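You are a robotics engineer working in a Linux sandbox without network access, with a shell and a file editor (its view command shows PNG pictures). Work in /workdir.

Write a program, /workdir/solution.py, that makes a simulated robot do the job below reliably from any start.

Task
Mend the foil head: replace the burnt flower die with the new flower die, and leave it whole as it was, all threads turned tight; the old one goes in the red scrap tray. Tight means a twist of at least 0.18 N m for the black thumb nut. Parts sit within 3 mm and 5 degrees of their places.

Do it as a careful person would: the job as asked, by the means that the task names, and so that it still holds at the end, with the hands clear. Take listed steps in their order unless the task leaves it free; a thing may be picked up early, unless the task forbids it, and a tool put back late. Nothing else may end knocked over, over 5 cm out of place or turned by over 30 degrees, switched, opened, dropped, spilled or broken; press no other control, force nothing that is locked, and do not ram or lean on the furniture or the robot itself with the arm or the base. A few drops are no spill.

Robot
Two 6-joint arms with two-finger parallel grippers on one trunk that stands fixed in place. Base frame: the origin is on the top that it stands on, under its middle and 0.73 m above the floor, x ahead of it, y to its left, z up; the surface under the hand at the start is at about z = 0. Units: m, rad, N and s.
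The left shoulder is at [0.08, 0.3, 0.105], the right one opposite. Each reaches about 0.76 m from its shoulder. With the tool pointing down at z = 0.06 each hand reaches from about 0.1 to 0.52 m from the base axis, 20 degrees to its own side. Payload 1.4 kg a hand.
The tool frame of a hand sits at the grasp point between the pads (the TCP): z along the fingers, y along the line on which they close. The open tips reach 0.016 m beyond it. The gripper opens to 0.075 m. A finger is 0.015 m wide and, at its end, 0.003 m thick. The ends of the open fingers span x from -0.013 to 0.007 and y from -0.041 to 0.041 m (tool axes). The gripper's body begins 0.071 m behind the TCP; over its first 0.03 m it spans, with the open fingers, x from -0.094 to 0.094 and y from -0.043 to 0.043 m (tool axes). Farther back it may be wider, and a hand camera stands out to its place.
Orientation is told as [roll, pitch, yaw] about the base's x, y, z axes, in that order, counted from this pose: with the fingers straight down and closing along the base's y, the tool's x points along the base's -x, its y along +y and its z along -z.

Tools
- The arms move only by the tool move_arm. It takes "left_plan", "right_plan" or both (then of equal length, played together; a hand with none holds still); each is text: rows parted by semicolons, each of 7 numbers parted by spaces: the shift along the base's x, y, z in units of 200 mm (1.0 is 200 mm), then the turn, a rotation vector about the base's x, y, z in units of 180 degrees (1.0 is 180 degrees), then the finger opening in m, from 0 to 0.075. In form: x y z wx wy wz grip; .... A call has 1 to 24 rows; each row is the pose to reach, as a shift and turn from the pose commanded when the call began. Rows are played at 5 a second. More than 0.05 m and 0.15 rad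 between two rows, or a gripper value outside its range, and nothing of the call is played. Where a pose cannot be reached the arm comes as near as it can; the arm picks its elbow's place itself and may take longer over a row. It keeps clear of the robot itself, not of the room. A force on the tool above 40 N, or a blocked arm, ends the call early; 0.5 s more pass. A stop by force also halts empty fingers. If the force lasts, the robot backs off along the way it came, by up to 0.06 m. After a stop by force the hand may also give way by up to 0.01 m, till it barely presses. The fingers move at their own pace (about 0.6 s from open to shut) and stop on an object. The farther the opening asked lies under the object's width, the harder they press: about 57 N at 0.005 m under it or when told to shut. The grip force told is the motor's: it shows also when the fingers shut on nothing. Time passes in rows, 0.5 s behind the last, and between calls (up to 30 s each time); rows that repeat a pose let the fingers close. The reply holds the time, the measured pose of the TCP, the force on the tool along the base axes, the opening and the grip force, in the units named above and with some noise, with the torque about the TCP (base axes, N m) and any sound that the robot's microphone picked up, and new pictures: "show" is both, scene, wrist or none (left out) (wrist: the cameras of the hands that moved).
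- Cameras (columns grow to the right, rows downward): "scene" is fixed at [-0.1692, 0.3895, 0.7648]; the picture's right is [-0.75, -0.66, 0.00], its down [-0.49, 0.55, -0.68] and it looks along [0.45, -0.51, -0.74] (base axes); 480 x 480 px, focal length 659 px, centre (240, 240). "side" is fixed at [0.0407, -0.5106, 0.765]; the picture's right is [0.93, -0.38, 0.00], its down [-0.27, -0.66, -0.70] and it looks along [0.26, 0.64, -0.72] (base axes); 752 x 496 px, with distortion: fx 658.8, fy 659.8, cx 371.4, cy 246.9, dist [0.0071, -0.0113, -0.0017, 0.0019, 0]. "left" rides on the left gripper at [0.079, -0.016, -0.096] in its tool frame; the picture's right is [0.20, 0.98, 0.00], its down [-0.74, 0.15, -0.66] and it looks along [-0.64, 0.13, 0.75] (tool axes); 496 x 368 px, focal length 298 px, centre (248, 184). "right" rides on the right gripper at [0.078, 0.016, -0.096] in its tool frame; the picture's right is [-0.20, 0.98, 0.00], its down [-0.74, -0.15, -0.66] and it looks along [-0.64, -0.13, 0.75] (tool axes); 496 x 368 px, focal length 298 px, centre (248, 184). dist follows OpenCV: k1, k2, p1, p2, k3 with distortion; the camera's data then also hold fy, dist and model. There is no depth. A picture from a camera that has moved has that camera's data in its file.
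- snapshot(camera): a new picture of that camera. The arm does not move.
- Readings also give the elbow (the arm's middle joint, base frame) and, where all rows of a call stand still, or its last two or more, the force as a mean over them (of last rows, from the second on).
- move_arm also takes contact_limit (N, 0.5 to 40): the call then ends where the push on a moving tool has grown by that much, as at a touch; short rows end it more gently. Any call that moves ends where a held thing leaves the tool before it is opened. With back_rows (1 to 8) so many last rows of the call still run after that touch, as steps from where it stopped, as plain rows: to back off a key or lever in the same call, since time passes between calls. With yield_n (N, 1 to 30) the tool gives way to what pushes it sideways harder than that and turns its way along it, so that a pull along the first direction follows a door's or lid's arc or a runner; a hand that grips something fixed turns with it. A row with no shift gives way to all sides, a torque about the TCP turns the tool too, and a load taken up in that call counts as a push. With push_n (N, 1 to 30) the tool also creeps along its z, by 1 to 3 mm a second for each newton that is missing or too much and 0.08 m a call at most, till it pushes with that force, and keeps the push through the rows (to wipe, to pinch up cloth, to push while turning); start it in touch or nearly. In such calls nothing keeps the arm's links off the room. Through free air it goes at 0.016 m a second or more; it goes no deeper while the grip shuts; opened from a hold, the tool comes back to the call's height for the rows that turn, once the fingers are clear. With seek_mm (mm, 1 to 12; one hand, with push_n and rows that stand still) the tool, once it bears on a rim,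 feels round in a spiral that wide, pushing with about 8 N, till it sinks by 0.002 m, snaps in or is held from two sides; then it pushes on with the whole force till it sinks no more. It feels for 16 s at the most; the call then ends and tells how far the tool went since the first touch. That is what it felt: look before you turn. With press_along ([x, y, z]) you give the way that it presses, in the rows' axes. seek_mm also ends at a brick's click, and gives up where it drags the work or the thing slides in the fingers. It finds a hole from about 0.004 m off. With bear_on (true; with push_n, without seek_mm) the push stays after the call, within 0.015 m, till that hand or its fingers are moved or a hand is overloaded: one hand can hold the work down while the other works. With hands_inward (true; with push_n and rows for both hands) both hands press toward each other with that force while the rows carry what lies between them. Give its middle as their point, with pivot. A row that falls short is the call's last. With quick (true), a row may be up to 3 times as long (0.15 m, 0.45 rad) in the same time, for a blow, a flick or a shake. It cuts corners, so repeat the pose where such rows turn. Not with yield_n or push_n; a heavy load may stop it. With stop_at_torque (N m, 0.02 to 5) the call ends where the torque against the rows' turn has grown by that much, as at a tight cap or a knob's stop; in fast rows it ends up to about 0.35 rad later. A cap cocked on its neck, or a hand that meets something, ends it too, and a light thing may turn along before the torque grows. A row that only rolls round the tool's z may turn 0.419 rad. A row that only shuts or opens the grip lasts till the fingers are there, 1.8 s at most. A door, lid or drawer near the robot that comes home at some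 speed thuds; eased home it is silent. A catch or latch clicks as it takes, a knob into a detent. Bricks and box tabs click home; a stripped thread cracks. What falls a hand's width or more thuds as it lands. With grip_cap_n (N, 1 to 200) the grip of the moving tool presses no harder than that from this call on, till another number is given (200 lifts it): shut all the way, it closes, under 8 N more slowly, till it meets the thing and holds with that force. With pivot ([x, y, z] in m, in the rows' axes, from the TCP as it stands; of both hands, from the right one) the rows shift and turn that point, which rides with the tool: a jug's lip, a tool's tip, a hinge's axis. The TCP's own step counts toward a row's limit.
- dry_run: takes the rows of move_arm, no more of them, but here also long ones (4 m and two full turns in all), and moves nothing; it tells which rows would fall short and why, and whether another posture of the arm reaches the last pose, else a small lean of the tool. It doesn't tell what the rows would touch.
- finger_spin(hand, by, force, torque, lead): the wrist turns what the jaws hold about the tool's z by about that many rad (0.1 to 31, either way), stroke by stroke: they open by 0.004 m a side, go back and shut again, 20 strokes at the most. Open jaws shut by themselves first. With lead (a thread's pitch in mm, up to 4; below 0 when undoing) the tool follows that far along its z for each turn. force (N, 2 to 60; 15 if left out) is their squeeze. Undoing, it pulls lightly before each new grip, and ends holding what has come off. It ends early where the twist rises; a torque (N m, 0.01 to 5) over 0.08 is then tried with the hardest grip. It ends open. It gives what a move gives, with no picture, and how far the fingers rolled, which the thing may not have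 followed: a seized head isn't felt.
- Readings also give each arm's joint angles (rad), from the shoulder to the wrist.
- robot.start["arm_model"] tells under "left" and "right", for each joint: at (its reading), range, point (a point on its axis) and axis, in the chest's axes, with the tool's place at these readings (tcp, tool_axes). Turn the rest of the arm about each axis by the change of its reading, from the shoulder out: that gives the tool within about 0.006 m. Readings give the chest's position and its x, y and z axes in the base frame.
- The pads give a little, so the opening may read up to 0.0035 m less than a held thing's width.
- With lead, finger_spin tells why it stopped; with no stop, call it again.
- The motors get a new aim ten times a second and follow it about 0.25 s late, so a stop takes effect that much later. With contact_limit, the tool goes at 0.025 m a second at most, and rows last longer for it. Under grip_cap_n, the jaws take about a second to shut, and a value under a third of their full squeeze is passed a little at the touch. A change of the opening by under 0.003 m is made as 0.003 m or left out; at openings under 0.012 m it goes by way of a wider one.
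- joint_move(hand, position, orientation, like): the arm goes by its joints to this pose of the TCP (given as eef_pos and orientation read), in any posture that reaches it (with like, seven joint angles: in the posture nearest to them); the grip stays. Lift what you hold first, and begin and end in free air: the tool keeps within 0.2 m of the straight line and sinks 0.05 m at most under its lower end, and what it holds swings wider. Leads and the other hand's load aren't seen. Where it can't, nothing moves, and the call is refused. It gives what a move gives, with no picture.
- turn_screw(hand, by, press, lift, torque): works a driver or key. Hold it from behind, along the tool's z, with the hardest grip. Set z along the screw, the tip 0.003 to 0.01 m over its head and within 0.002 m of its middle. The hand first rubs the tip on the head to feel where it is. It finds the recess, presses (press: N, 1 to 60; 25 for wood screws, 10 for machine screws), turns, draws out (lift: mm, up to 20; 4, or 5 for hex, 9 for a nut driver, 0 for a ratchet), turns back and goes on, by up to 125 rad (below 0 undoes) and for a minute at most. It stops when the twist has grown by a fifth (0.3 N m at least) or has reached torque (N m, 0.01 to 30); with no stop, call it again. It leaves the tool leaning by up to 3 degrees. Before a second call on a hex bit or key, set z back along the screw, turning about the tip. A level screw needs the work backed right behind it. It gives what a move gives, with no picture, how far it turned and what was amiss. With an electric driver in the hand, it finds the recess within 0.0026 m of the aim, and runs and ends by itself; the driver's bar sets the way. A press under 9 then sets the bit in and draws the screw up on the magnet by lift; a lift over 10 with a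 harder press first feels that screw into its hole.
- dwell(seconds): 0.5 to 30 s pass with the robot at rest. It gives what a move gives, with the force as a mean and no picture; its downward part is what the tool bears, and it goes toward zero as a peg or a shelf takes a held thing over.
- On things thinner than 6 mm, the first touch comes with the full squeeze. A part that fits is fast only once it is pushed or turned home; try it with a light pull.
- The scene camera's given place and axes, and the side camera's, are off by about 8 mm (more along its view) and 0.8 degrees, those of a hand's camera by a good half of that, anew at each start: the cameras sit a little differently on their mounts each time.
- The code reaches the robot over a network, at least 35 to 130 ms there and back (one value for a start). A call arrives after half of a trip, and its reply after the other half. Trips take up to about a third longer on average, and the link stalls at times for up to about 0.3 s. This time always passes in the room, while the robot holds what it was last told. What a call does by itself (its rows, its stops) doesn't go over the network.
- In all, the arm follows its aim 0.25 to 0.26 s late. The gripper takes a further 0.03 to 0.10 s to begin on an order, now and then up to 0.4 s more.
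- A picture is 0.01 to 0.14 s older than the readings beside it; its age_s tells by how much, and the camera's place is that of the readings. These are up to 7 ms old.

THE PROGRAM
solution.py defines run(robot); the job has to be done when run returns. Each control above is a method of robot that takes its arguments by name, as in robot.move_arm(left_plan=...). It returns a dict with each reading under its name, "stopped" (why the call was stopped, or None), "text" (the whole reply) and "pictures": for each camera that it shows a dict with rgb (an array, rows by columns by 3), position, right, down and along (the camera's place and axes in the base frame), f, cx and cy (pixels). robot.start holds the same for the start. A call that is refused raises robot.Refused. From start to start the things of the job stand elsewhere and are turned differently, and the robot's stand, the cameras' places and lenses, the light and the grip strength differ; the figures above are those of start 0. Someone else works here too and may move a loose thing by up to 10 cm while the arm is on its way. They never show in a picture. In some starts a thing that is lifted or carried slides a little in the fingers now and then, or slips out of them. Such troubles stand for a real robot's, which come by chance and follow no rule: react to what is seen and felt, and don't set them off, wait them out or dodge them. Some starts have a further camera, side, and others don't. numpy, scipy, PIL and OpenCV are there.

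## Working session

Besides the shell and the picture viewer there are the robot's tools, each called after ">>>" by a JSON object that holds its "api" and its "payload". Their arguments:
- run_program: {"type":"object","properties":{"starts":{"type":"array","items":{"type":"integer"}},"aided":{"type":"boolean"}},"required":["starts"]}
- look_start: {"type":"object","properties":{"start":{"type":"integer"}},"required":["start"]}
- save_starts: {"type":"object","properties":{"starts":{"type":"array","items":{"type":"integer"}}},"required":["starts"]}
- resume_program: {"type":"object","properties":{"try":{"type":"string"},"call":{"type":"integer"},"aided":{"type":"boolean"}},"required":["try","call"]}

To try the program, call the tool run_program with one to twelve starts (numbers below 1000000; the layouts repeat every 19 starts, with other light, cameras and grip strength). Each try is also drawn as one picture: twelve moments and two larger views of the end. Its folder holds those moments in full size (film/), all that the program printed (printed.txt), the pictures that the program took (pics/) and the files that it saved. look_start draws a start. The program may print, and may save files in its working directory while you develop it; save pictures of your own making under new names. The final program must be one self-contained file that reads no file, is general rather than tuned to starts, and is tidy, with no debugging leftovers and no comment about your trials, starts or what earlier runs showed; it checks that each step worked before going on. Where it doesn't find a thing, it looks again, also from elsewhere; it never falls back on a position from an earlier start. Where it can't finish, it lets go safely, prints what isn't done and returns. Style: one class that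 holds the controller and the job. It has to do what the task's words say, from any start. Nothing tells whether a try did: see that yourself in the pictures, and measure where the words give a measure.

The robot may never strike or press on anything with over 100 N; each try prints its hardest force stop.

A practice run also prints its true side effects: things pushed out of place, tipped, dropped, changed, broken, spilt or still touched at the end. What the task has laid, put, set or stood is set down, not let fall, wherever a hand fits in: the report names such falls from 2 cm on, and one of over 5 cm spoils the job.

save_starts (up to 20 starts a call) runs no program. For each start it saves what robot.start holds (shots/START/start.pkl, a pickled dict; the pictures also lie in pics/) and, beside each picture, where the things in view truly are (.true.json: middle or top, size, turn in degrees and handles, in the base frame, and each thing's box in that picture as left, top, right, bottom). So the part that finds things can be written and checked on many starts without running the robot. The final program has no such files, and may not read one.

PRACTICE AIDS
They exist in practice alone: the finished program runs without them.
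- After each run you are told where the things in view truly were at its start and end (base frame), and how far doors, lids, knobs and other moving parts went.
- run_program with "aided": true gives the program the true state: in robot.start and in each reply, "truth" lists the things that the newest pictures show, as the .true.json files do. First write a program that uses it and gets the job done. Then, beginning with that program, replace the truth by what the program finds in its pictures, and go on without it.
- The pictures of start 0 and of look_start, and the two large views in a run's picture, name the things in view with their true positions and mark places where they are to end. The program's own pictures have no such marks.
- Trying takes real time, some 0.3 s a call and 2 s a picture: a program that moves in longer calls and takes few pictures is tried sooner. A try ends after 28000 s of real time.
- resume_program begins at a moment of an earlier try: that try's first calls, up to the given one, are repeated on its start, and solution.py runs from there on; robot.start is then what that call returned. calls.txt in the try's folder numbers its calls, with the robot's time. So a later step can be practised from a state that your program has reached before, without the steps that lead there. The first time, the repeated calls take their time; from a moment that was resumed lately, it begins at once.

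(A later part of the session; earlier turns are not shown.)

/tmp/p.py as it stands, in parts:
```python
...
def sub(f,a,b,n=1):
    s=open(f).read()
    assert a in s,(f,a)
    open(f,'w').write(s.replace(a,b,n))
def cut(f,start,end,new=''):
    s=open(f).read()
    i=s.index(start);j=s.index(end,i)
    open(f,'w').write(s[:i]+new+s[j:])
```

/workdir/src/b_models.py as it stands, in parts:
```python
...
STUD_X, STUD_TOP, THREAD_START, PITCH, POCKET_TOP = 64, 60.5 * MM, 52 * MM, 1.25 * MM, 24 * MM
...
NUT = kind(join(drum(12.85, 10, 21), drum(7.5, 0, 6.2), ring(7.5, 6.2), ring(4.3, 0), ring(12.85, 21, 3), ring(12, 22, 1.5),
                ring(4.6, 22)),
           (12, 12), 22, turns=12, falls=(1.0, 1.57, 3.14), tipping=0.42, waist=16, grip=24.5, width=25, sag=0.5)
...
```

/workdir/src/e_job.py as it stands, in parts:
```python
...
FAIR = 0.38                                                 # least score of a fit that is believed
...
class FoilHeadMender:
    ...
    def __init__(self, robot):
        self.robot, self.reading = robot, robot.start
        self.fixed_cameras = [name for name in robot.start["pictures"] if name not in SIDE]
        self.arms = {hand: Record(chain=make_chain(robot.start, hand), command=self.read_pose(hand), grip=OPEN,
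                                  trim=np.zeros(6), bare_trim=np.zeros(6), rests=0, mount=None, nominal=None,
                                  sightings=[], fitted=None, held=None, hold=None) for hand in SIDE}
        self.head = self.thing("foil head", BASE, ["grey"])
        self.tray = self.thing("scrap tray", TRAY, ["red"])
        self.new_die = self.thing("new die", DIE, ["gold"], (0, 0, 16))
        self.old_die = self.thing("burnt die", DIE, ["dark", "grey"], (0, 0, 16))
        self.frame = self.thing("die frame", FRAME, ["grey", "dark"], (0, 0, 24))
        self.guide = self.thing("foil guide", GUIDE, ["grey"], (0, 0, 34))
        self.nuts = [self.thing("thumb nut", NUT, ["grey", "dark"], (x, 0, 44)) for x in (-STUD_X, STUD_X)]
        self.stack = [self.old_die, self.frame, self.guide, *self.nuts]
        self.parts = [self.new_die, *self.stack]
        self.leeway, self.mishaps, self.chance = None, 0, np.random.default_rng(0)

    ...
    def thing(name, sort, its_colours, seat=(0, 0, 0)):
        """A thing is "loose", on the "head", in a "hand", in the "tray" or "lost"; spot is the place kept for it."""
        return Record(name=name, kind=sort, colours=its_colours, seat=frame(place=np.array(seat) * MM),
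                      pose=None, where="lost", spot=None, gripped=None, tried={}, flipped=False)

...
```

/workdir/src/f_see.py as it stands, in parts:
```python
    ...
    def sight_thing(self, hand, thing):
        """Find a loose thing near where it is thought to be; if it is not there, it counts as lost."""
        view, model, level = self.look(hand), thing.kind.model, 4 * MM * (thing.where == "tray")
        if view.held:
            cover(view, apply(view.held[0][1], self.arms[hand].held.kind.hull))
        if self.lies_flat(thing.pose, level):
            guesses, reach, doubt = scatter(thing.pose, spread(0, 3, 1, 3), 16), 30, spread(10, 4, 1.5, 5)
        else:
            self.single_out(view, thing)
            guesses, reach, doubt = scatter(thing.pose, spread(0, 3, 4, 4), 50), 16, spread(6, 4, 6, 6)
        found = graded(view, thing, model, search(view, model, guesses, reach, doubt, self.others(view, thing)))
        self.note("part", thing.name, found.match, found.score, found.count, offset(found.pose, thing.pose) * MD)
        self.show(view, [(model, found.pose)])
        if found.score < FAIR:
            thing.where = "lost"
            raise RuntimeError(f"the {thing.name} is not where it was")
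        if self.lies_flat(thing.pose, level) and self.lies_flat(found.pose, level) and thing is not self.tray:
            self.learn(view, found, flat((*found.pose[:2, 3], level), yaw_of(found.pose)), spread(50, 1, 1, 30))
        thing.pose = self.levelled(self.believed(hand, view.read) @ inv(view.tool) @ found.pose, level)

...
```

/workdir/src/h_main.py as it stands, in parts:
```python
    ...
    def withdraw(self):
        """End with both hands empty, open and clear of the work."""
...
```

```bash
cd /workdir; sed -n 250,480p src/g_hand.py; cat src/h_main.py
```

```text
        return hand

    def fetch(self, part, goal):
        """Get a part, upright, into a hand that reaches the goal; by way of the table if need be."""
        for _ in range(7):
            hand, nearest = self.hand_between(part.pose, goal), self.nearest_hand(part.pose)
            if hand and not part.flipped and (part.where == "head" or self.lies_flat(part.pose)):
                return self.grip(hand, part)
            if part.flipped and self.lies_flat(part.pose) and self.suits_turning(nearest, part.pose, 0.02):
                self.turn_over(self.use(nearest), part)
            elif part.flipped:
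                self.lay_down(self.grip(nearest, part))
            else:
                self.lay_down(self.grip(hand or nearest, part), hand or self.nearest_hand(goal))
        raise RuntimeError(f"the {part.name} cannot be got into the right hand")

    # ---- turning the guide over

    @staticmethod
    def page_turn(middle):
        """From the grasp at the guide's middle: tool poses that raise one end, swing the other through, and lower it."""
        lever, angles = GUIDE.half[0] + END_GRIP, np.linspace(0, 1, 17)
        up, down = ([middle @ frame(turn((0, -side * 0.57 * angle, 0)),
                                    (side * (lever * np.cos(angle) - GUIDE.half[0]), 0, -lever * np.sin(angle)))
                     for angle in angles] for side in (1, -1))
        swing = [middle @ frame(turn((0, lean, 0)), (0, 0, -lever * np.cos(lean) - 5 * MM)) for lean in 1.14 * angles - 0.57]
        return up, swing, down[::-1]

    def suits_turning(self, hand, pose, slack=0.0):
        middles = [pointing_down((*pose[:2, 3], GUIDE.grip), yaw_of(pose) + yaw) for yaw in (0, np.pi)]
        middle = min(middles, key=lambda tool: abs(self.roll_of(hand, tool)))
        return (0.2 - slack < self.radius(hand, pose) < 0.3 + slack and abs(self.roll_of(hand, middle)) > 0.8 - 10 * slack
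                and all(sum(self.room_for(raised(tool, 3 * MM), OPEN + 0.02 - slack, self.guide)) <= slack / 4
                        for poses in self.page_turn(middle) for tool in poses[::4]))

    def turn_over(self, hand, part):
        """Turn the guide like a page: it swings in a light grip, and a lean in a firm one takes it past upright."""
        self.pick_up(hand, part, END_GRIP)
        pose = part.pose
        try:
            for poses, squeeze in zip(self.page_turn(self.believed(hand) @ frame(place=(-END_GRIP, 0, 0))), (4, 200, 4)):
                self.play(hand, [self.arms[hand].command] * 4, grip_cap_n=squeeze)
                self.note("squeeze", self.reading[hand + "_finger_force"], self.gap(hand) / MM)
                self.follow(hand, poses)
                self.tell(part)
        finally:
            if self.arms[hand].held:
                self.let_go(hand, "lost")
            part.pose = pose
            self.play(hand, [self.arms[hand].command], grip_cap_n=200)
        self.move(hand, raised(self.believed(hand), 0.05))
        self.locate(part)

    # ---- work on the head

    def seat_of(self, part):
        return self.head.pose @ part.seat

    @staticmethod
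    def entry_of(part):
        """The height at which a part meets its pocket or its studs."""
        return POCKET_TOP if part.kind is DIE else STUD_TOP

    def approach(self, hand, poses):
        """Look at the head from these poses, so that the hand knows its way there."""
        seen = []
        for pose in poses:
            self.travel(hand, pose)
            seen.append(self.sight_head(hand))
        if not any(seen):
            raise RuntimeError("the head cannot be made out")

    def take_off(self, hand, part):
        if part.kind is NUT:
            self.unscrew(hand, part)
        else:
            grasp = self.grasp_for(hand, part)
            self.approach(hand, [at_height(grasp, z) for z in (0.105, 0.09)])
            self.move(hand, raised(grasp, 5 * MM))
            for lift in (0.5, 1.5, 2.5):
                self.settle(hand, raised(grasp, lift * MM))
                self.sight_head(hand)
                if self.believed(hand)[2, 3] > grasp[2, 3] - MM:
                    break
            self.note("grasp", offset(self.believed(hand), grasp) * MD)
            self.close_on(hand, part)
            self.take(hand, part)
        self.lift_clear(hand)

    def lift_clear(self, hand):
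        """Draw the held part straight up out of the pocket or off the studs."""
        rise = self.entry_of(self.arms[hand].held) + 0.012 - self.held_pose(hand)[2, 3]
        if rise > 0:
            self.move(hand, raised(self.believed(hand), rise), 0.004)
        if self.held_pose(hand)[2, 3] < self.entry_of(self.arms[hand].held) + 2 * MM:
            raise RuntimeError(f"the {self.arms[hand].held.name} does not come off")

    def put_on(self, hand, part):
        """Lower the held part into its pocket or over its studs; a nut is left in the fingers, ready to be turned."""
        arm, seat, entry = self.arms[hand], self.seat_of(part), self.entry_of(part)
        rest = THREAD_START if part.kind is NUT else seat[2, 3]

        def tool(z, aside=(0, 0)):
            pose = flat((*(seat[:2, 3] + aside), z), yaw_of(seat))
            if part.kind is not NUT:
                return self.tool_for(hand, pose)
            return spun(pose, self.bearing(hand, pose) + STROKE - yaw_of(pose @ inv(arm.hold))) @ inv(arm.hold)

        for attempt in range(5):
            aside = 1.5 * MM * (attempt > 1) * np.array([np.cos(2.1 * attempt), np.sin(2.1 * attempt)])
            for height, go in ((entry + 0.012, self.travel), (entry + 0.005, self.settle)):
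                go(hand, tool(height, aside))
                if not self.sight_hold(hand) or self.slant(hand) > 0.2:
                    raise RuntimeError(f"the {part.name} sits askew in the fingers")
                if part.kind.turns > 2:
                    self.sight_head(hand, 0.55)
            self.tell(part)
            if self.press_home(hand, lambda z, stir: tool(z, aside + stir), entry + 0.004, rest):
                return
            self.lift_clear(hand)
        raise RuntimeError(f"the {part.name} does not go on")

    def press_home(self, hand, tool, height, rest):
        """Go down in stages as long as the part follows; where it hangs, stir it round under a light push."""
        stuck = 0
        while stuck < 3:
            goal = max(height - (0.007 if stuck else 0.013), rest - 0.005 - stuck * 2 * MM)
            steps = np.r_[np.linspace(height, goal, 9)[1:], goal] if not stuck else np.full(11, goal)
            stir = [stuck * 1.8 * MM * np.array([np.cos(angle), np.sin(angle)]) for angle in np.arange(len(steps)) * 0.7]
            self.shake(hand, [tool(z, aside) for z, aside in zip(steps, stir[:-1] + [0])])
            before, height = height, self.held_pose(hand)[2, 3]
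            self.note("pressed", stuck, height / MM, np.array(self.reading[hand + "_wrist_force"]))
            if height < rest + 2.8 * MM:
                return True
            stuck = 0 if height < before - (2 if stuck else 6.5) * MM else stuck + 1
        return False

    def check_seated(self, hand, part):
        """See from above that a part sits in its place."""
        self.move(hand, at_height(self.believed(hand), 0.1 if part.kind is NUT else 0.09))
        view = self.sight_head(hand)
        found = best_of(self.on_seat(view, part) if view else [])
        self.note("seated", part.name, found.score, *([offset(found.pose, self.seat_of(part)) * MD] if found.score else []))
        self.tell(part)
        if found.score < FAIR or found.pose[2, 3] > self.seat_of(part)[2, 3] + 2.5 * MM:
            part.where = "lost"
            raise RuntimeError(f"the {part.name} does not sit in its place")

    # ---- turning the nuts

    def nut_grasp(self, hand, nut, roll):
        return pointing_down(nut.pose[:3, 3] + UP * NUT.grip, self.bearing(hand, nut.pose) + roll)

    def roll_over_nut(self, hand, nut, end, lift=0.0, **options):
        start = self.roll_of(hand, self.believed(hand))
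        rolls = np.linspace(start, end, int(abs(end - start) / 0.135) + 2)[1:]
        return self.follow(hand, [raised(self.nut_grasp(hand, nut, roll), lift) for roll in rolls], **options)

    def reach_nut(self, hand, nut, roll):
        self.set_grip(hand, NUT_OPENING)
        self.approach(hand, [at_height(self.nut_grasp(hand, nut, turned), 0.104) for turned in (0, -roll, 0, roll)])
        self.move(hand, self.nut_grasp(hand, nut, roll))
        self.settle(hand, self.nut_grasp(hand, nut, roll), 3 * MM)
        self.close_on(hand, nut)

    def grip_anew(self, hand, nut, roll):
        self.set_grip(hand, NUT_OPENING)
        self.roll_over_nut(hand, nut, roll)
        self.close_on(hand, nut)

    def unscrew(self, hand, nut):
        self.reach_nut(hand, nut, -STROKE)
        for _ in range(24):
            self.roll_over_nut(hand, nut, STROKE)
            nut.pose = at_height(nut.pose, min(nut.pose[2, 3] + STROKE / np.pi * PITCH, THREAD_START))
            if nut.pose[2, 3] > THREAD_START - 1.5 * MM and self.comes_up(hand, nut):
                return
            self.grip_anew(hand, nut, -STROKE)
        raise RuntimeError("a thumb nut does not come off")

    def comes_up(self, hand, nut):
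        """Try the gripped nut with a light pull, and take it if it comes."""
        start = self.believed(hand)
        self.take(hand, nut)
        self.move(hand, raised(start, 0.012), 0.004)
        self.note("pull", (self.believed(hand)[2, 3] - start[2, 3]) / MM)
        if self.believed(hand)[2, 3] > start[2, 3] + 0.006:
            return True
        pose = nut.pose
        self.part_with(hand, "head").pose = pose
        self.play(hand, [self.command_for(hand, start)[0]])
        return False

    def screw_down(self, hand, nut):
        """Run the gripped nut down its stud and turn it tight."""
        seat = self.seat_of(nut)
        for stroke in range(26):
            stopped = not self.roll_over_nut(hand, nut, -STROKE, -2 * MM, stop_at_torque=0.2)
            nut.pose = at_height(seat, max(nut.pose[2, 3] - (not stopped) * STROKE / np.pi * PITCH, seat[2, 3]))
            if stopped or nut.pose[2, 3] <= seat[2, 3]:
                first = self.tighten(hand, nut)
                if first > TWIST_AIM or first > 0.1 and max(first, self.tighten(hand, nut)) > TWIST_LEAST:
                    self.set_grip(hand, NUT_OPENING)
                    return
            self.grip_anew(hand, nut, STROKE)
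        raise RuntimeError("a thumb nut does not get tight")

    def tighten(self, hand, nut):
        """Turn the nut on in small steps; gives the twist that it took, beyond the wrist's own friction."""
        def twist_at(roll):
            self.play(hand, [self.command_for(hand, self.nut_grasp(hand, nut, roll))[0]] * 3)
            return self.reading[hand + "_torque"][2]

        self.set_grip(hand, NUT_OPENING)
        self.roll_over_nut(hand, nut, 0.8)
        friction = np.mean([twist_at(roll) for roll in np.arange(0.7, 0.3, -0.07)][2:])
        self.close_on(hand, nut)
        twists = [0.0]
        for roll in np.arange(0.28, -0.45, -0.035):
            twists.append(twist_at(roll) - friction)
            if min(twists[-2:]) > TWIST_AIM - 0.03 and np.mean(twists[-2:]) > TWIST_AIM:
                break
        self.note("tighten", friction, np.array(twists) * 10)
        return np.convolve(twists, [0.5, 0.5]).max()

    # ---- the job

    def get_ready(self):
        for hand, arm in self.arms.items():
            if arm.mount is None:
                self.calibrate_camera(hand)
                self.settle(hand, self.believed(hand))
                arm.trim = np.zeros(6)
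        for thing in (self.head, self.tray, *self.parts):
            thing.where = "lost"
        self.find_things()
        if not all(self.hand_between(self.head.pose, thing.pose) for thing in (self.tray, self.new_die)):
            self.old_die.spot = self.free_spot(self.old_die, SIDE)
        for part in self.stack[1:]:
            part.spot = self.free_spot(part, [self.nearest_hand(part.pose)])

    def lay_aside(self, part):
        for _ in range(5):
            if part.where == "loose" and self.lies_flat(part.pose):
                return
            self.lay_down(self.grip(self.nearest_hand(part.pose), part))
        raise RuntimeError(f"the {part.name} does not stay upright")

    def in_tray(self, part):
        return (abs(apply(inv(self.tray.pose), apply(part.pose, UP * DIE.waist))[:2]) < TRAY.half - 0.012).all()

    def scrap(self, part):
        if part.where == "head" or not self.in_tray(part):
            hand = self.fetch(part, self.tray.pose)
            self.travel(hand, raised(self.tool_to_stand(hand, self.tray.pose), TRAY.height + 0.015))
            self.sight_thing(hand, self.tray)
            self.set_down(hand, raised(self.tray.pose, 4 * MM), "tray")
            if not self.in_tray(part):
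                raise RuntimeError(f"the {part.name} is not in the tray")
        part.where, part.spot = "tray", None

    def build_in(self, part):
        seat, hand = self.seat_of(part), None
        if part.where != "head" or part.flipped or part.kind is not NUT and part.pose[2, 3] > seat[2, 3] + 2.5 * MM:
            hand = self.fetch(part, seat)
            self.put_on(hand, part)
            if part.kind is NUT:
                self.part_with(hand, "head").pose = at_height(seat, THREAD_START)
                self.play(hand, [self.read_pose(hand)])
            else:
                self.let_go(hand, "head")
        elif part.kind is NUT:
            hand = self.use(self.nearest_hand(seat))
            self.reach_nut(hand, part, STROKE)
        if part.kind is NUT:
            self.screw_down(hand, part)
        part.pose = seat
        if hand:
            self.check_seated(hand, part)

    def recover(self):
        """After a mishap: put down what is held, and get the empty hands up out of the work."""
        for hand, arm in self.arms.items():
            if arm.held:
                if self.tray.where == "lost":
                    self.locate(self.tray)
                if apart(self.held_pose(hand), self.seat_of(arm.held)) < 0.01:
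                    self.lift_clear(hand)
                self.lay_down(hand)
                continue
            if arm.grip == 0 and self.gap(hand) > 5 * MM:
                self.set_grip(hand, min(OPEN, self.gap(hand) + 0.018))
            if self.believed(hand)[2, 3] < 0.1:
                self.move(hand, at_height(self.believed(hand), 0.105))
            self.set_grip(hand, OPEN)

    def persist(self, step, *part):
        for attempt in range(TRIES):
            try:
                if attempt:
                    self.recover()
                for lost in (thing for thing in part if thing.where == "lost"):
                    self.locate(lost)
                return step(*part)
            except RuntimeError as error:
                trouble, self.mishaps = error, self.mishaps + 1
                self.note("TROUBLE", trouble)
                print(f"Mishap: {trouble}.")
        raise trouble

    def mend(self):
        steps = [("finding the head, the tray and the new die", self.get_ready)]
        steps += [(f"taking off the {part.name}", self.lay_aside, part) for part in (*self.nuts, self.guide, self.frame)]
        steps += [("putting the burnt die in the tray", self.scrap, self.old_die)]
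        steps += [(f"fitting the {part.name}", self.build_in, part) for part in (self.new_die, *self.stack[1:])]
        try:
            while steps:
                self.persist(*steps[0][1:])
                steps.pop(0)
            print("Done: the head is whole with the new die, both nuts are tight, and the burnt die is in the tray.")
        except RuntimeError as trouble:
            print(f"Given up, as {trouble}. Not done: {'; '.join(step[0] for step in steps)}.")
        self.withdraw()

    def withdraw(self):
        """End with both hands empty, open and clear of the work."""
        for _ in range(3):
            try:
                self.recover()
                for hand in SIDE:
                    self.park(hand)
                return
            except RuntimeError as trouble:
                print(f"Mishap: {trouble}.")
```

```bash
cd /workdir; cat src/c_vision.py; cat src/b_models.py
```

```text
# ---------------------------------------------------------------- pictures

DIRECTIONS = np.arange(12) * np.pi / 12


def camera_pose(picture):
    axes = np.array([picture["right"], picture["down"], picture["along"]], float).T
    return frame(Rotation.from_matrix(axes).as_matrix(), picture["position"])


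def make_view(picture, pose):
    """A picture without distortion, its colour gradients and the pose that its camera is taken to have."""
    rgb = np.ascontiguousarray(picture["rgb"][..., :3])
    focal = np.array([picture["f"], picture.get("fy", picture["f"])], float)
    centre = np.array([picture["cx"], picture["cy"]]) - 0.5
    if picture.get("dist") is not None:
        lens = np.array([[focal[0], 0, centre[0]], [0, focal[1], centre[1]], [0, 0, 1]])
        rgb = cv2.undistort(rgb, lens, np.array(picture["dist"], float))
    tone = cv2.GaussianBlur(np.sqrt(rgb.astype(np.float32) + 6), (0, 0), 0.6)
    return Record(rgb=rgb, pose=pose, focal=focal, centre=centre, size=np.array(rgb.shape[1::-1]),
                  du=cv2.Scharr(tone, -1, 1, 0) / 32, dv=cv2.Scharr(tone, -1, 0, 1) / 32,
                  open=np.ones(rgb.shape[:2], np.uint8), maps=None, colours=None, hand=None, held=[])


def project(view, points):
    local = (np.asarray(points) - view.pose[:3, 3]) @ view.pose[:3, :3]
    return local[..., :2] / np.maximum(local[..., 2:], 0.01) * view.focal + view.centre


def ray(view, pixels):
    slope = (np.asarray(pixels, float) - view.centre) / view.focal
    return np.concatenate([slope, np.ones(slope.shape[:-1] + (1,))], -1) @ view.pose[:3, :3].T


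def on_level(view, pixels, z):
    way = ray(view, pixels)
    return view.pose[:3, 3] + way * (z - view.pose[2, 3]) / np.minimum(way[..., 2:], -1e-3)


def cover(view, points):
    """Leave the hull of these points out of all later measuring."""
    hull = cv2.convexHull(np.clip(project(view, points), -5000, 5000).round().astype(np.int32))
    cv2.fillConvexPoly(view.open, hull, 0)
    cv2.polylines(view.open, [hull], True, 0, 3)


def in_sight(view, pixels):
    index = np.clip(pixels, 0, view.size - 1).round().astype(int)
    return (pixels > 2).all(-1) & (pixels < view.size - 3).all(-1) & (view.open[index[..., 1], index[..., 0]] > 0)


def visible_edges(view, model, pose, others=(), whole=False):
    """The model's edge points in the base frame, their pixels and their normals in the picture."""
    points, tangents = outline(model, apply(inv(pose), view.pose[:3, 3]))
    points, tangents = apply(pose, points), tangents @ pose[:3, :3].T
    pixels = project(view, points)
    keep = in_sight(view, pixels) | whole
    for other, place in others:
        keep &= ~hidden(other, apply(inv(place), view.pose[:3, 3]), apply(inv(place), points))
    along = project(view, points + tangents * 1e-4) - pixels
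    along /= norm(along, axis=1, keepdims=True) + 1e-12
    return points[keep], pixels[keep], (along[:, ::-1] * (1, -1))[keep]


def explain(view, model, pose, others):
    """Leave the edges of a known thing out of all later measuring."""
    _, pixels, normals = visible_edges(view, model, pose, others)
    along = 3 * normals[:, ::-1] * (1, -1)
    cv2.polylines(view.open, np.stack([pixels - along, pixels + along], 1).round().astype(np.int32), False, 0, 2)


def firmness(contrast):
    contrast = np.maximum(contrast, 0)
    return contrast ** 2 / (contrast ** 2 + 0.35 ** 2)


def crossings(view, pixels, normals, reach):
    """Where picture edges cross each normal (in pixels from its point), and how firm they are."""
    steps = np.arange(-reach, reach + 0.01, 0.5)
    du = dv = 0
    for aside in (-1.2, 0, 1.2):
        spots = (pixels + aside * normals[:, ::-1] * (1, -1))[:, None] + normals[:, None] * steps[:, None]
        du = du + cv2.remap(view.du, spots.astype(np.float32), None, cv2.INTER_LINEAR) / 3
        dv = dv + cv2.remap(view.dv, spots.astype(np.float32), None, cv2.INTER_LINEAR) / 3
    nu, nv = normals[:, None, :1], normals[:, None, 1:]
    across = norm(du * nu + dv * nv, axis=-1)
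    contrast = (across - norm(du * nv - dv * nu, axis=-1))[:, 1:-1]
    before, here, after = across[:, :-2], across[:, 1:-1], across[:, 2:]
    peak = (here > before) & (here >= after)
    places = steps[1:-1] + peak * 0.25 * (before - after) / np.minimum(before - 2 * here + after, -1e-6)
    return places, peak * firmness(contrast) * (1 + 0.1 * np.clip(contrast, 0, 3))


def fit(view, model, pose, doubt, others=(), widths=(4, 2.5, 1.5, 1, 0.8), expected=None):
    """Pull a model onto the picture's edges.

    The match is the share of its edge points that found one, and least is that share in the worst direction."""
    expected = pose if expected is None else expected
    stiffness = np.diag(doubt ** -2.0)
    for width in widths:
        points, pixels, normals = visible_edges(view, model, pose, others)
        if len(points) < 12:
            return Record(pose=pose, match=0.0, least=0.0, count=0, information=np.zeros((6, 6)))
        places, firm = crossings(view, pixels, normals, np.ceil(2.5 * width) + 1)
        local = apply(inv(pose), points)
        for _ in range(3):
            points = apply(pose, local)
            now = project(view, points)
            miss = places - ((now - pixels) * normals).sum(1)[:, None]
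            votes = firm * np.exp(-0.5 * (miss / width) ** 2)
            total = votes.sum(1)
            weight = total / (total + 0.4) / (2 * max(width, 1) ** 2)
            slope = np.stack([((project(view, points + 1e-5 * axis) - now) * normals).sum(1) / 1e-5
                              for axis in np.eye(3)], 1)
            slope = np.hstack([slope, np.cross(points - pose[:3, 3], slope)])
            information = slope.T @ (slope * weight[:, None])
            pull = 1.3 * slope.T @ (weight * (votes * miss).sum(1) / (total + 1e-9))
            pose = nudge(pose, np.linalg.solve(information + stiffness, pull - stiffness @ offset(pose, expected)))
    hits, facing = np.minimum(votes.max(1), 1), (normals @ [np.cos(DIRECTIONS), np.sin(DIRECTIONS)]) ** 4
    return Record(pose=pose, match=hits.mean(), least=np.min(hits @ facing / (facing.sum(0) + 1e-9)),
                  count=len(points), information=information)


def edge_maps(view):
    """For twelve directions, how much more of an edge each pixel is than its surroundings."""
    if view.maps is None:
        maps = []
        for angle in DIRECTIONS:
            cos, sin = np.float32(np.cos(angle)), np.float32(np.sin(angle))
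            edge = firmness(norm(view.du * cos + view.dv * sin, axis=-1) - 1.5 * norm(view.du * sin - view.dv * cos, axis=-1))
            edge = cv2.GaussianBlur(edge, (0, 0), 1.2)
            maps.append((edge - 0.7 * cv2.blur(edge, (15, 15))) * view.open)
        view.maps = np.pad(np.array(maps), ((0, 0), (1, 1), (1, 1)))
    return view.maps


def search(view, model, guesses, reach, doubt, others=(), level=False, tries=5):
    """Slide each guessed pose over the picture by up to reach pixels, fit the best ones and give the best fit.

    With level the guesses keep their height, else their distance from the camera."""
    maps, steps, eye = edge_maps(view), np.arange(-reach, reach + 1, 2, dtype=int), view.pose[:3, 3]
    found = []
    for pose in guesses:
        _, pixels, normals = visible_edges(view, model, pose, whole=True)
        every = max(1, len(pixels) // 200)
        pixels, normals = pixels[::every].round().astype(int) + 1, normals[::every]
        layer = np.round(np.arctan2(normals[:, 1], normals[:, 0]) * 12 / np.pi).astype(int) % 12
        u, v = (np.clip(pixels[:, [i]] + steps, 0, view.size[i] + 1) for i in (0, 1))
        score = maps[layer[:, None, None], v[:, :, None], u[:, None, :]].mean(0)
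        row, column = np.unravel_index(score.argmax(), score.shape)
        middle = apply(pose, model.points.mean(0))
        pixel = project(view, middle) + (steps[column], steps[row])
        way = ray(view, pixel)
        place = on_level(view, pixel, middle[2]) if level else eye + way * norm(middle - eye) / norm(way)
        found.append((score.max(), frame(pose[:3, :3], pose[:3, 3] + place - middle)))
    found.sort(key=lambda item: -item[0])
    return max((fit(view, model, pose, doubt, others) for _, pose in found[:tries]),
               key=lambda result: result.match * result.count ** 0.3)


def scatter(pose, doubt, count, seed=0):
    draws = np.random.default_rng(seed).normal(size=(count - 1, 6))
    return [pose] + [nudge(pose, draw * doubt) for draw in draws]


def polish(view, model, found, doubt, others=()):
    """Get a fit out of a false match with neighbouring edges by starting it again from nearby."""
    for seed in range(4):
        guesses = scatter(found.pose, np.minimum(spread(4, 5, 2.5, 1.5), doubt), 30, seed)
        other = search(view, model, guesses, 10, doubt, others, tries=6)
        if other.match < found.match + 0.01:
            break
        found = other
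    return found


# ---------------------------------------------------------------- colours, and the table from above

CELL = 0.004
TABLE = np.dstack([*np.mgrid[-10:150, -165:165] * CELL, np.zeros((160, 330))])


def ramp(value, start, end):
    return np.clip((value - start) / (end - start), 0, 1)


def from_above(view, picture, z=0.0, unseen=0.0):
    """The picture as it lies on the cells of the table, raised to z."""
    pixels = project(view, TABLE + UP * z)
    seen = in_sight(view, pixels) & (norm(TABLE - view.pose[:3, 3], axis=-1) < 2.1 * view.pose[2, 3])
    return np.where(seen, cv2.remap(picture, pixels.astype(np.float32), None, cv2.INTER_LINEAR), unseen)


def cell_of(points):
    index = np.clip(((points - TABLE[0, 0]) / CELL)[..., :2].round().astype(int), 0, np.array(TABLE.shape[:2]) - 1)
    return index[..., 0], index[..., 1]


def colours(view):
    """How much each pixel looks like the wooden table or, set against it, grey, dark, gold or red (0 to 1)."""
    if view.colours is None:
        red, green, blue = cv2.split(np.log(cv2.GaussianBlur(view.rgb.astype(np.float32), (0, 0), 1.2) + 6))
        tint = np.dstack([red - blue, red + blue - 2 * green, green])
        sample = from_above(view, np.ascontiguousarray(tint[..., 0]), unseen=9)
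        near = (sample < 0.75) & (TABLE[..., 0] < 0.4)
        sample = np.c_[tuple(from_above(view, np.ascontiguousarray(layer))[near] for layer in cv2.split(tint))]
        wood = np.array([np.percentile(sample[:, 0], 70), 0, 0]) if len(sample) else np.zeros(3)
        for _ in range(6):
            alike = sample[(abs(sample[:, :2] - wood[:2]) < (0.1, 0.2)).all(1)]
            wood = np.median(alike, axis=0) if len(alike) else wood
        warmth, hue, light = cv2.split((tint - wood).astype(np.float32))
        view.colours = {"wood": ramp(abs(warmth - 0.03), 0.2, 0.14) * ramp(abs(hue), 0.22, 0.15),
                        "grey": ramp(warmth, -0.1, -0.22), "dark": ramp(light, -0.35, -0.75),
                        "gold": ramp(hue, -0.12, -0.3) * ramp(warmth, 0.05, 0.25),
                        "red": ramp(hue, 0.3, 0.5) * ramp(warmth, 0.1, 0.3)}
    return view.colours


def patches(view, thing, wanted, count=4):
    """Upright poses, among the wanted cells, at which the picture shows a patch of the thing's colour and size."""
    sort, poses = thing.kind, []
    size = int(norm(sort.half) / CELL) + 6
    x, y = np.mgrid[-size:size + 1, -size:size + 1] * CELL
    yaws = np.arange(0, 2 * np.pi / sort.turns, 0.1)
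    for colour in thing.colours:
        picture, scores = from_above(view, colours(view)[colour], 0.6 * sort.height, 0.15), []
        for cos, sin in zip(np.cos(yaws), np.sin(yaws)):
            beyond = np.maximum(abs(x * cos + y * sin) - sort.half[0], abs(y * cos - x * sin) - sort.half[1])
            inside, around = beyond < 0, (beyond > 0.006) & (beyond < 0.018)
            scores.append(cv2.filter2D(picture, -1, inside / inside.sum() - 0.8 * around / around.sum()))
        best = np.max(scores, axis=0) * wanted
        for _ in range(count):
            cell = np.unravel_index(best.argmax(), best.shape)
            if best[cell] > 0.12:
                poses.append(flat(TABLE[cell], yaws[np.argmax([score[cell] for score in scores])]))
                best[norm(TABLE - TABLE[cell], axis=-1) < 0.015 + sort.half[1]] = 0
    return poses


def graded(view, thing, model, found):
    """Score a fit by its edges, by its colour and by how much of the thing is in sight. Only the new die shines."""
    pixels = project(view, apply(found.pose, thing.kind.hull * (0.75, 0.75, 0.6) + UP * 0.3 * thing.kind.height))
    u, v = pixels[in_sight(view, pixels)].round().astype(int).T
    own, gold = (np.max([colours(view)[name][v, u] for name in names], axis=0).sum() / max(len(u), 1)
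                 for names in (thing.colours, ["gold"]))
    colour = ramp(own, 0, 0.2)
    if thing.kind is DIE:
        colour *= ramp(gold, 0.2, 0.36) if "gold" in thing.colours else ramp(gold, 0.45, 0.32)
    in_view = found.count / max(len(visible_edges(view, model, found.pose, whole=True)[0]), 1)
    found.score, found.view = min(found.match, found.least + 0.2) * colour * min(1, in_view / 0.4), view
    return found


def best_of(fits):
    return max(fits, key=lambda found: found.score, default=Record(score=0.0))


def toppled(sort, pose, tilt):
    """A small part that has fallen over where it would stand at this pose."""
    axes = pose[:3, :3] @ turn((0, tilt, 0))
    return frame(axes, pose[:3, 3] - axes[:, 2] * (1, 1, 0) * sort.waist - UP * (sort.model.points @ axes[2]).min())


def detect(view, thing, model, wanted, others=(), tilt=0.0):
    """Fits of a thing that stands on one of the wanted cells, or has fallen over there by tilt."""
    sort, fits = thing.kind, []
    for pose in patches(view, thing, wanted):
        reach = int(0.016 * view.focal[0] / norm(pose[:3, 3] - view.pose[:3, 3])) // 2 * 2
        guesses = ([toppled(sort, spun(pose, yaw), tilt) for yaw in np.arange(0, 2 * np.pi, 0.17)] if tilt else
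                   [spun(pose, i * 0.003 / sort.half[0]) for i in range(-5, 6)])
        found = search(view, model, guesses, reach, spread(10, 5, 6 if tilt else 2, 6), others, level=True)
        fits.append(graded(view, thing, model, found))
    return fits


def pair(model, x):
    return join(moved(model, x, 0, 0), moved(model, -x, 0, 0))


def flower(z):
    """The die's relief: eight petals round a dot."""
    angle = np.linspace(0, 2 * np.pi, 12, endpoint=False)
    points = np.c_[8.7 + 4.9 * np.cos(angle), 2.4 * np.sin(angle), z + 0 * angle]
    tangents = np.c_[-4.9 * np.sin(angle), 2.4 * np.cos(angle), 0 * angle]
    turns = [turn(UP * i * np.pi / 4).T for i in range(8)]
    return join(*(shape(points @ axes * MM, tangents / norm(tangents, axis=1, keepdims=True) @ axes) for axes in turns))


def basin(x, y, top):
    """A tray with thin walls; its round corners are left out."""
    edges = [line(a, b, 3) for inset, z in ((0, 0), (0, top), (3.3, 4)) for side in (1, -1)
             for a, b in (((9 - x, side * (y - inset), z), (x - 9, side * (y - inset), z)),
                          ((side * (x - inset), 9 - y, z), (side * (x - inset), y - 9, z)))]
    x, y, top = x - 0.2, y - 0.2, top - 0.2
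    walls = [[(-x, -y, 0.1), (x, y, 3.8)], [(-x, -y, 1), (x, 3 - y, top)], [(-x, y - 3, 1), (x, y, top)],
             [(-x, -y, 1), (3 - x, y, top)], [(x - 3, -y, 1), (x, y, top)]]
    return join(shape(boxes=np.array(walls) * MM), *edges)


def kind(model, half, height, turns=2, falls=(), tipping=1.0, **sizes):
    """A thing's model, size, turns of symmetry, the tilts at which it can lie, and points over its foot and top.

    A part is held by its width at its waist, with the TCP at the height grip, and its weight makes the arm sag."""
    x, y, z = np.meshgrid(*(np.linspace(-size, size, int(size / 9) + 2) for size in half), (0, height))
    return Record(model=model, half=np.array(half) * MM, height=height * MM, turns=turns, falls=falls, tipping=tipping,
                  hull=np.c_[x.ravel(), y.ravel(), z.ravel()] * MM, **{name: size * MM for name, size in sizes.items()})


STUD_X, STUD_TOP, THREAD_START, PITCH, POCKET_TOP = 64, 60.5 * MM, 52 * MM, 1.25 * MM, 24 * MM
BASE = kind(join(block(105, 36, -0.4, 4.2, pitch=3), block(84, 28, 5, 24, window=22.6, pitch=3),
                 shape(boxes=np.array([(-23, -23, 4), (23, 23, 15.8)]) * MM),
                 pair(join(drum(4, 24, 60), ring(4, 60)), STUD_X),
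                 pair(moved(ring(4, 5), 0, 26.5, 0), 96), pair(moved(ring(4, 5), 0, -26.5, 0), 96)), (84, 30), 55)
FRAME = kind(join(block(82, 29, 0, 10, window=17.6, pitch=3), pair(ring(5.6, 10), STUD_X)),
             (82, 29), 10, waist=5, grip=18, width=58, window=17.6, sag=4)
RIDGES = pair(pair(line((0, -22, 11), (0, 22, 11), 3), 2), 29)
GUIDE = kind(join(block(78, 26, 0, 10, window=21.1, pitch=3), pair(ring(5.6, 10), STUD_X), RIDGES),
             (78, 26), 12, waist=5, grip=19, width=52, window=21.1, sag=4)
NUT = kind(join(drum(12.85, 10, 21), drum(7.5, 0, 6.2), ring(7.5, 6.2), ring(4.3, 0), ring(12.85, 21, 3), ring(12, 22, 1.5),
                ring(4.6, 22)),
           (12, 12), 22, turns=12, falls=(1.0, 1.57, 3.14), tipping=0.42, waist=16, grip=24.5, width=25, sag=0.5)
DIE = kind(join(block(21, 21, 0, 8), block(16, 16, 8, 31.3), flower(31.8)),
           (21, 21), 32, turns=4, falls=(1.78, 3.14), tipping=0.8, waist=20, grip=30, width=32, sag=5.5)
TRAY = kind(basin(60, 50, 30), (60, 50), 30)


def fingers(gap, eye):
    """The contour of the two fingers in the tool frame, as the hand's camera sees it."""
    edges = []
    for side in (1, -1):
        tip, far_tip, back, bend, knee, far_root = np.array(
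            [(5.7, -0.19, 16.06), (-6.53, -0.26, 15), (6.27, 2.61, 16.93), (6.4, 7.57, -10.94),
             (6.38, 24.62, -51.89), (-63.03, 2.87, -48.52)]) * (1, side, 1) + (0, side * gap / MM / 2, 0)
        pieces = [(back, bend, 0.02, 0.88, 2), (bend, knee, 0.1, 0.87, 2), (tip, back, 0.15, 0.85, 0.6)]
        if eye[1] * side < gap / 2 - 0.004:
            pieces += [(far_tip, far_root, 0.02, 0.76, 3), (tip, far_tip, 0.1, 0.9, 1.8)]
        edges += [line(a + (b - a) * start, a + (b - a) * end, pitch) for a, b, start, end, pitch in pieces]
    return join(*edges)


def gripper_hulls(gap):
    """Convex pieces, in the tool frame, that cover the gripper in its own camera's picture."""
    end = [(7.5, -1, 17.5), (-8, -1, 16.5), (7.5, 3.8, 18), (-8, 3.8, 16.5)]
    bend = [(7.5, -1, -10), (-32, -1, -10), (7.5, 8.5, -10), (-32, 8.5, -10)]
    root = [(9, 0, -70), (-82, 0, -68), (8, 26, -50), (-50, 26, -50), (8, 26, -70)]
    body = [(x, y, z) for x, z in ((9, -57), (20, -72), (-70, -62)) for y in (90, -90)]
    return [(np.array(piece) * MM + (0, gap / 2, 0)) * (1, side, 1)
            for piece in (end + bend, bend + root) for side in (1, -1)] + [np.array(body) * MM]


def gripper_points(gap):
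    """Points all over the gripper, in the tool frame."""
    grids = [(np.linspace(-94, 94, 9), np.linspace(-43, 43, 5), (-71,)), ((60, 85, 110), (-40, 0, 40), (-85, -108, -130)),
             ((-40, 0, 40), (-40, 0, 40), (-230,))]
    return np.vstack([(hull[:, None] + hull)[np.triu_indices(len(hull))] / 2 for hull in gripper_hulls(gap)]
                     + [np.array(list(itertools.product(*grid))) * MM for grid in grids])


def tipped(sort, pose, ground):
    """How a part comes to rest when it is let down from a level pose: it tips till its middle can sink no lower."""
    x, y = np.meshgrid(*(np.linspace(0.5 * MM - size, size - 0.5 * MM, int(size / 0.0025) + 2) for size in sort.half))
    sole = np.c_[x.ravel(), y.ravel(), np.full(x.size, MM)]
    sole = sole[(heights(sort, np.eye(4), sole, 0) > 0) & (norm(abs(sole[:, :2]) - (STUD_X * MM, 0), axis=1) > 5.6 * MM)]
    slopes = np.reshape(np.mgrid[-9:10, -9:10].T, (-1, 2)) / 9
    slopes = slopes * (0.3 + abs(slopes)) * (min(0.7, 0.032 / sort.half[0]), 0.7)
    needed = (ground(apply(pose, sole)) - slopes @ sole[:, :2].T).max(1)
    along, across = np.arctan(slopes[needed.argmin()])
    return at_height(pose @ frame(turn((across, -along, 0))), needed.min())


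def heights(sort, pose, points, margin):
    """The height of a thing under these points, grown sideways by margin."""
    if tilt_of(pose) > 0.15:
        hull = apply(pose, sort.hull)
        near = norm(points[..., None, :2] - hull[:, :2], axis=-1) < margin + 0.012
        return (near * hull[:, 2]).max(-1)
    local = apply(inv(flat(pose[:3, 3], yaw_of(pose))), points)[..., :2]
    height = np.zeros(points.shape[:-1])
    for low, high in sort.model.boxes:
        inside = ((local > low[:2] - margin) & (local < high[:2] + margin)).all(-1)
        height = np.maximum(height, (pose[2, 3] + high[2]) * inside)
    for x, y, radius, _, top in sort.model.drums:
        height = np.maximum(height, (pose[2, 3] + top) * (norm(local - (x, y), axis=-1) < radius + margin))
    return height
```

```bash
cd /workdir; ls runs | tail -8; cat dev/ev.sh; grep -n -E "TROUBLE|part new" runs/035_start70/notes.txt | sed -n 1,80p | cut -c1-200
```

```text
034_start69
034_start70
034_start71
034_start72
035_start69
035_start70
035_start71
035_start72
#!/bin/bash
grep -E "STEP|DROP|DRAG|LANDED|RESULT|grasp_for|TROUBLE|examined|truth|  ! |Trace|Error" /workdir/runs/$1/notes.txt | grep -v "slipped out" | sed -E 's/move_arm //; s/ +/ /g' | cut -c1-${2:-130} | awk '{k=$0; sub(/^[0-9]+ /,"",k); if(k!=p) print; p=k}'
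29:34 part new die 0.766 0.766 295 [-0.5 -4.8 3.1 -0.5 1.3 0.1]
32:37 part new die 0.783 0.783 288 [0.9 0.2 0.7 0.5 1.3 1.1]
36:42 part new die 0.786 0.786 304 [-0.2 -0.2 0.6 0.6 1.2 -0.1]
62:70 part new die 0.791 0.791 150 [0.6 1.2 -2.3 2.9 -1.4 -0.2]
67:73 part new die 0.829 0.829 149 [0.3 -0.5 -0.1 -0.3 -0.0 -0.1]
73:78 part new die 0.781 0.781 145 [-0.2 -0.5 0.5 0.4 0.2 0.1]
93:102 part new die 0.875 0.875 180 [-1.1 -2.2 -5.8 -6.0 3.0 0.1]
98:105 part new die 0.936 0.936 177 [0.7 0.1 3.3 2.4 0.1 0.4]
104:110 part new die 0.845 0.845 93 [1.0 0.8 2.9 2.3 -2.3 -0.2]
124:136 part new die 0.815 0.815 322 [0.9 -1.3 0.4 1.6 0.2 -0.3]
127:139 part new die 0.728 0.728 318 [0.1 -0.4 -0.2 1.6 0.4 -0.1]
131:144 part new die 0.689 0.689 294 [0.7 -0.3 -1.3 2.8 -0.2 0.7]
171:196 part new die 0.835 0.835 308 [-2.5 0.5 -0.5 -2.4 3.3 -1.5]
176:199 part new die 0.86 0.86 271 [0.3 1.0 -1.4 0.2 -2.2 -0.3]
182:204 part new die 0.853 0.853 276 [1.8 1.0 -1.5 0.2 -0.9 -0.1]
201:230 part new die 0.086 0 298 [14.6 14.6 10.7 -1.2 -0.4 0.3]
202:230 TROUBLE in drop the new die is not where it was
220:249 part new die 0.74 0.74 305 [0.6 -0.9 1.5 0.9 0.7 -0.3]
223:252 part new die 0.736 0.736 305 [0.2 -1.2 -1.0 1.4 -0.1 1.1]
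227:257 part new die 0.703 0.703 303 [0.1 0.8 0.2 1.9 -0.1 -0.1]
255:286 part new die 0.909 0.909 149 [-0.5 -0.0 0.1 -1.5 -0.1 -0.2]
262:291 part new die 0.869 0.869 112 [-0.7 1.6 -0.6 2.0 -1.5 -0.6]
270:298 part new die 0.83 0.83 139 [-1.1 3.7 0.1 -2.7 -0.2 -0.6]
290:321 part new die 0.787 0.787 310 [-0.4 1.8 -0.0 3.5 -0.6 -1.1]
295:324 part new die 0.794 0.794 308 [-0.5 0.8 -0.5 -0.4 -0.3 -0.3]
301:329 part new die 0.793 0.793 305 [-0.1 1.4 -0.4 -0.9 -0.7 -0.4]
321:352 part new die 0.834 0.321 276 [-0.1 1.3 -0.9 1.7 -0.1 -0.9]
322:352 TROUBLE the new die is not where it was
335:364 part new die 0.774 0.774 287 [0.3 1.3 -1.0 2.3 -2.7 -0.2]
340:367 part new die 0.767 0.767 301 [-0.4 0.9 -0.2 -0.3 -0.3 -0.4]
346:372 part new die 0.769 0.769 261 [0.2 1.1 -0.3 0.3 -0.1 0.4]
366:395 part new die 0.827 0.662 259 [0.7 0.9 -1.5 1.3 -2.5 -0.2]
371:398 part new die 0.896 0.215 185 [0.3 0.9 -0.9 -1.9 -0.5 -1.1]
372:398 TROUBLE the new die is not where it was
385:410 part new die 0.767 0.767 287 [0.2 1.4 -1.0 2.7 -2.4 -0.1]
390:413 part new die 0.773 0.773 300 [-0.5 1.1 0.1 -0.2 -0.3 -0.1]
396:418 part new die 0.8 0.753 258 [-0.1 0.5 -0.2 0.0 0.1 0.1]
416:441 part new die 0.786 0.786 310 [-0.2 1.7 -1.2 2.6 -0.5 -1.1]
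421:444 part new die 0.918 0.472 208 [-0.4 1.8 -0.0 -1.4 -0.0 -0.4]
427:449 part new die 0.884 0 152 [-0.2 -1.3 0.3 -0.4 0.5 0.5]
428:449 TROUBLE the new die is not where it was
441:461 part new die 0.778 0.778 301 [0.2 1.4 -1.0 2.6 -2.6 -0.3]
446:464 part new die 0.788 0.788 306 [-0.5 0.7 0.2 -0.2 -0.0 -0.2]
452:469 part new die 0.8 0.8 271 [-0.3 0.5 -0.2 -0.6 -0.1 -0.1]
472:492 part new die 0.836 0.485 289 [-0.1 1.7 -0.4 1.9 -0.6 -1.0]
477:495 part new die 0.923 0.501 207 [-0.3 0.8 0.1 -1.1 0.1 -0.4]
483:500 part new die 0.885 0 160 [-0.1 -1.5 0.5 -0.3 0.7 0.3]
484:500 TROUBLE the new die is not where it was
497:512 part new die 0.789 0.789 311 [-0.4 1.9 -0.4 3.1 -0.6 -1.0]
502:515 part new die 0.789 0.789 308 [-0.7 0.3 -0.0 -0.4 0.0 -0.3]
508:520 part new die 0.81 0.81 264 [-0.1 0.5 -0.1 -0.0 -0.2 0.2]
528:543 part new die 0.84 0.546 268 [0.5 0.8 -1.3 1.2 -3.0 -0.2]
533:546 part new die 0.913 0.26 216 [0.1 1.4 -0.5 -1.8 -0.3 -1.2]
534:546 TROUBLE the new die is not where it was
547:558 part new die 0.751 0.751 285 [0.1 1.3 -0.3 2.3 -3.7 0.3]
552:561 part new die 0.784 0.784 305 [-0.5 0.7 0.1 -0.5 -0.1 -0.3]
558:566 part new die 0.782 0.782 277 [0.2 0.5 -0.1 0.6 0.1 0.3]
578:589 part new die 0.783 0.783 311 [-0.4 2.0 -0.2 2.7 -0.8 -1.0]
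583:592 part new die 0.919 0.303 209 [-0.1 1.8 -0.1 -1.7 0.2 -0.5]
584:592 TROUBLE the new die is not where it was
597:604 part new die 0.775 0.775 287 [0.2 1.3 -1.2 2.8 -3.2 0.0]
602:607 part new die 0.777 0.777 306 [-0.3 0.8 0.2 -0.5 -0.3 -0.3]
608:612 part new die 0.811 0.811 269 [0.0 0.9 -0.1 -0.5 0.1 0.0]
628:635 part new die 0.86 0.692 268 [0.6 1.0 -1.0 1.4 -2.7 -0.3]
633:638 part new die 0.912 0 205 [0.2 0.9 -0.2 -1.2 -0.1 -0.5]
634:638 TROUBLE the new die is not where it was
648:652 part new die 0.764 0.764 289 [0.1 1.4 -0.9 2.7 -2.4 -0.4]
653:655 part new die 0.772 0.772 306 [-0.1 0.5 0.4 -0.4 0.0 -0.2]
659:660 part new die 0.809 0.735 274 [-0.3 -0.1 0.2 1.0 0.1 0.2]
679:683 part new die 0.854 0.666 269 [0.7 1.0 -1.7 1.5 -2.7 -0.2]
684:686 part new die 0.927 0.108 189 [-0.2 0.8 -0.8 -1.8 -0.1 -1.2]
685:686 TROUBLE the new die is not where it was
698:698 part new die 0.754 0.754 286 [-0.0 1.6 0.2 2.0 -3.3 -0.1]
703:701 part new die 0.779 0.779 304 [-0.3 0.6 0.7 -0.6 -0.3 -0.1]
709:706 part new die 0.78 0.78 288 [0.3 0.4 -0.0 0.4 0.2 0.2]
729:729 part new die 0.842 0.602 266 [0.5 1.3 -0.7 1.0 -3.4 -0.1]
734:732 part new die 0.911 0.148 207 [0.1 1.4 -0.2 -1.0 0.1 -0.6]
735:732 TROUBLE the new die is not where it was
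748:744 part new die 0.787 0.787 286 [0.2 1.4 -0.8 2.5 -3.0 -0.2]
753:747 part new die 0.787 0.787 304 [-0.1 0.9 0.2 -0.3 -0.1 -0.2]
```

```bash
cd /workdir; cat dev/p.py; cat > /tmp/p1.py <<'EOF'
exec(open('/workdir/dev/p.py').read())
sub('f_see.py','''        if found.score < FAIR:
            thing.where = "lost"
            raise RuntimeError(f"the {thing.name} is not where it was")''','''        if found.score < FAIR and found.match < 0.8:
            thing.where = "lost"
            raise RuntimeError(f"the {thing.name} is not where it was")''')
sub('e_job.py','''        self.nuts = [self.thing("thumb nut", NUT, ["grey", "dark"], (x, 0, 44)) for x in (-STUD_X, STUD_X)]
''','''        self.nuts = [self.thing(name, NUT, ["grey", "dark"], (x, 0, 44))
                     for name, x in (("first thumb nut", -STUD_X), ("second thumb nut", STUD_X))]
''')
sub('g_hand.py','''raise RuntimeError("a thumb nut does not come off")''','''raise RuntimeError(f"the {nut.name} does not come off")''')
sub('g_hand.py','''raise RuntimeError("a thumb nut does not get tight")''','''raise RuntimeError(f"the {nut.name} does not get tight")''')
cut('h_main.py','''    def withdraw(self):''','''ZZZZ''','''XX''') if 0 else None
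EOF
python3 /tmp/p1.py; grep -n "withdraw" -A14 src/h_main.py | tail -20; cat dev/e12.py; cat dev/e10.py; cat dev/e11.py
```

```text
import re
def sub(f,a,b,n=1):
    s=open(f).read()
    assert a in s,(f,a)
    open(f,'w').write(s.replace(a,b,n))
def cut(f,start,end,new=''):
    s=open(f).read()
    i=s.index(start);j=s.index(end,i)
    open(f,'w').write(s[:i]+new+s[j:])
98:        self.withdraw()
99-
100:    def withdraw(self):
101-        """End with both hands empty, open and clear of the work."""
102-        for _ in range(3):
103-            try:
104-                self.recover()
105-                for hand in SIDE:
106-                    self.park(hand)
107-                return
108-            except RuntimeError as trouble:
109-                print(f"Mishap: {trouble}.")
110-
111-
def run(robot):
    d=Dev(robot)
    import io,contextlib
    buf=io.StringIO()
    try:
        with contextlib.redirect_stdout(buf): d.mend()
        print(buf.getvalue().replace('Mishap: the','').replace('\n',' ')[:200].split(': the head is')[0])
    except Exception: d.note(traceback.format_exc());print(traceback.format_exc()[-200:])
    finally: d.save()
    def find_things(s):
        super().find_things()
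        np.save('leeway.npy',s.leeway)
        for t,n in ((s.head,'guide'),(s.tray,'tray'),(s.new_die,'new flower')):
            tr=s.true(n)
            if tr: s.note('init',t.name,(t.pose[:2,3]-tr[0]['centre'][:2])*1e3,np.degrees(wrap(yaw_of(t.pose)-np.radians(tr[0]['yaw']),2*np.pi/t.kind.turns)))
    def get_ready(s):
        super().get_ready()
        s.note('spots',[(p.name,(p.spot[:2,3]*1e3).round().tolist(),round(np.degrees(yaw_of(p.spot)))) for p in s.parts if p.spot is not None])
def run(robot):
    d=Dev(robot)
    try: d.mend()
    except Exception: d.note(traceback.format_exc());print(traceback.format_exc()[-200:])
    finally: d.save()
class Drop(Dev):
    """practice only: lets each part go once on its way, to exercise the recovery"""
    def __init__(s,robot):
        super().__init__(robot);s.rng=np.random.default_rng(int(abs(robot.start['left_eef_pos'][0])*1e6)+SEED);s.done=set();s.step=None
    def persist(s,step,*part):
        s.step=(step.__name__,id(part[0]) if part else 0);s.note('STEP',step.__name__,*[p.name for p in part]);return super().persist(step,*part)
    def follow(s,hand,poses,**o):
        arm=s.arms[hand]
        if arm.held and s.step not in s.done and len(poses)>5 and apart(poses[0],poses[-1])>.04 and arm.held.name in WHICH:
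            s.done.add(s.step)
            if s.rng.random()<CHANCE:
                k=s.rng.integers(1,len(poses));super().follow(hand,poses[:k])
                s.note('DROP',arm.held.name,s.held_pose(hand)[:3,3]*1e3)
                rows=[s.command_for(hand,p)[0] for p in (poses[k:]+[poses[-1]]*2)[:2]]
                arm.grip=min(.075,arm.held.kind.width+.012);s.play(hand,rows if s.rng.random()<.5 else [arm.command]*2);arm.grip=0.0
                s.play(hand,[arm.command]*2)
        return super().follow(hand,poses,**o)
    def tell(s,part):
        for c in s.fixed_cameras: s.call('snapshot',camera=c)
        super().tell(part)
def run(robot):
    d=Drop(robot)
    import builtins,io,contextlib
    buf=io.StringIO()
    try:
        with contextlib.redirect_stdout(buf): d.mend()
        print(buf.getvalue().count('Mishap'),'mishaps;',buf.getvalue().split('\n')[-2][:90])
    except Exception: d.note(traceback.format_exc());print(traceback.format_exc()[-200:])
    finally: d.save()
SEED=0;CHANCE=1.0;WHICH=('thumb nut','die frame','foil guide','new die','burnt die')Traceback (most recent call last):
  File "/tmp/p1.py", line 2, in <module>
    sub('f_see.py','''        if found.score < FAIR:
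    ~~~^^^^^^^^^^^^^^^^^^^^^^^^^^^^^^^^^^^^^^^^^^^^^
                thing.where = "lost"
                ^^^^^^^^^^^^^^^^^^^^
                raise RuntimeError(f"the {thing.name} is not where it was")''','''        if found.score < FAIR and found.match < 0.8:
                ^^^^^^^^^^^^^^^^^^^^^^^^^^^^^^^^^^^^^^^^^^^^^^^^^^^^^^^^^^^^^^^^^^^^^^^^^^^^^^^^^^^^^^^^^^^^^^^^^^^^^^^^^^^^^^^^^^^^^^
                thing.where = "lost"
                ^^^^^^^^^^^^^^^^^^^^
                raise RuntimeError(f"the {thing.name} is not where it was")''')
                ^^^^^^^^^^^^^^^^^^^^^^^^^^^^^^^^^^^^^^^^^^^^^^^^^^^^^^^^^^^^^^^
  File "<string>", line 3, in sub
FileNotFoundError: [Errno 2] No such file or directory: 'f_see.py'
```

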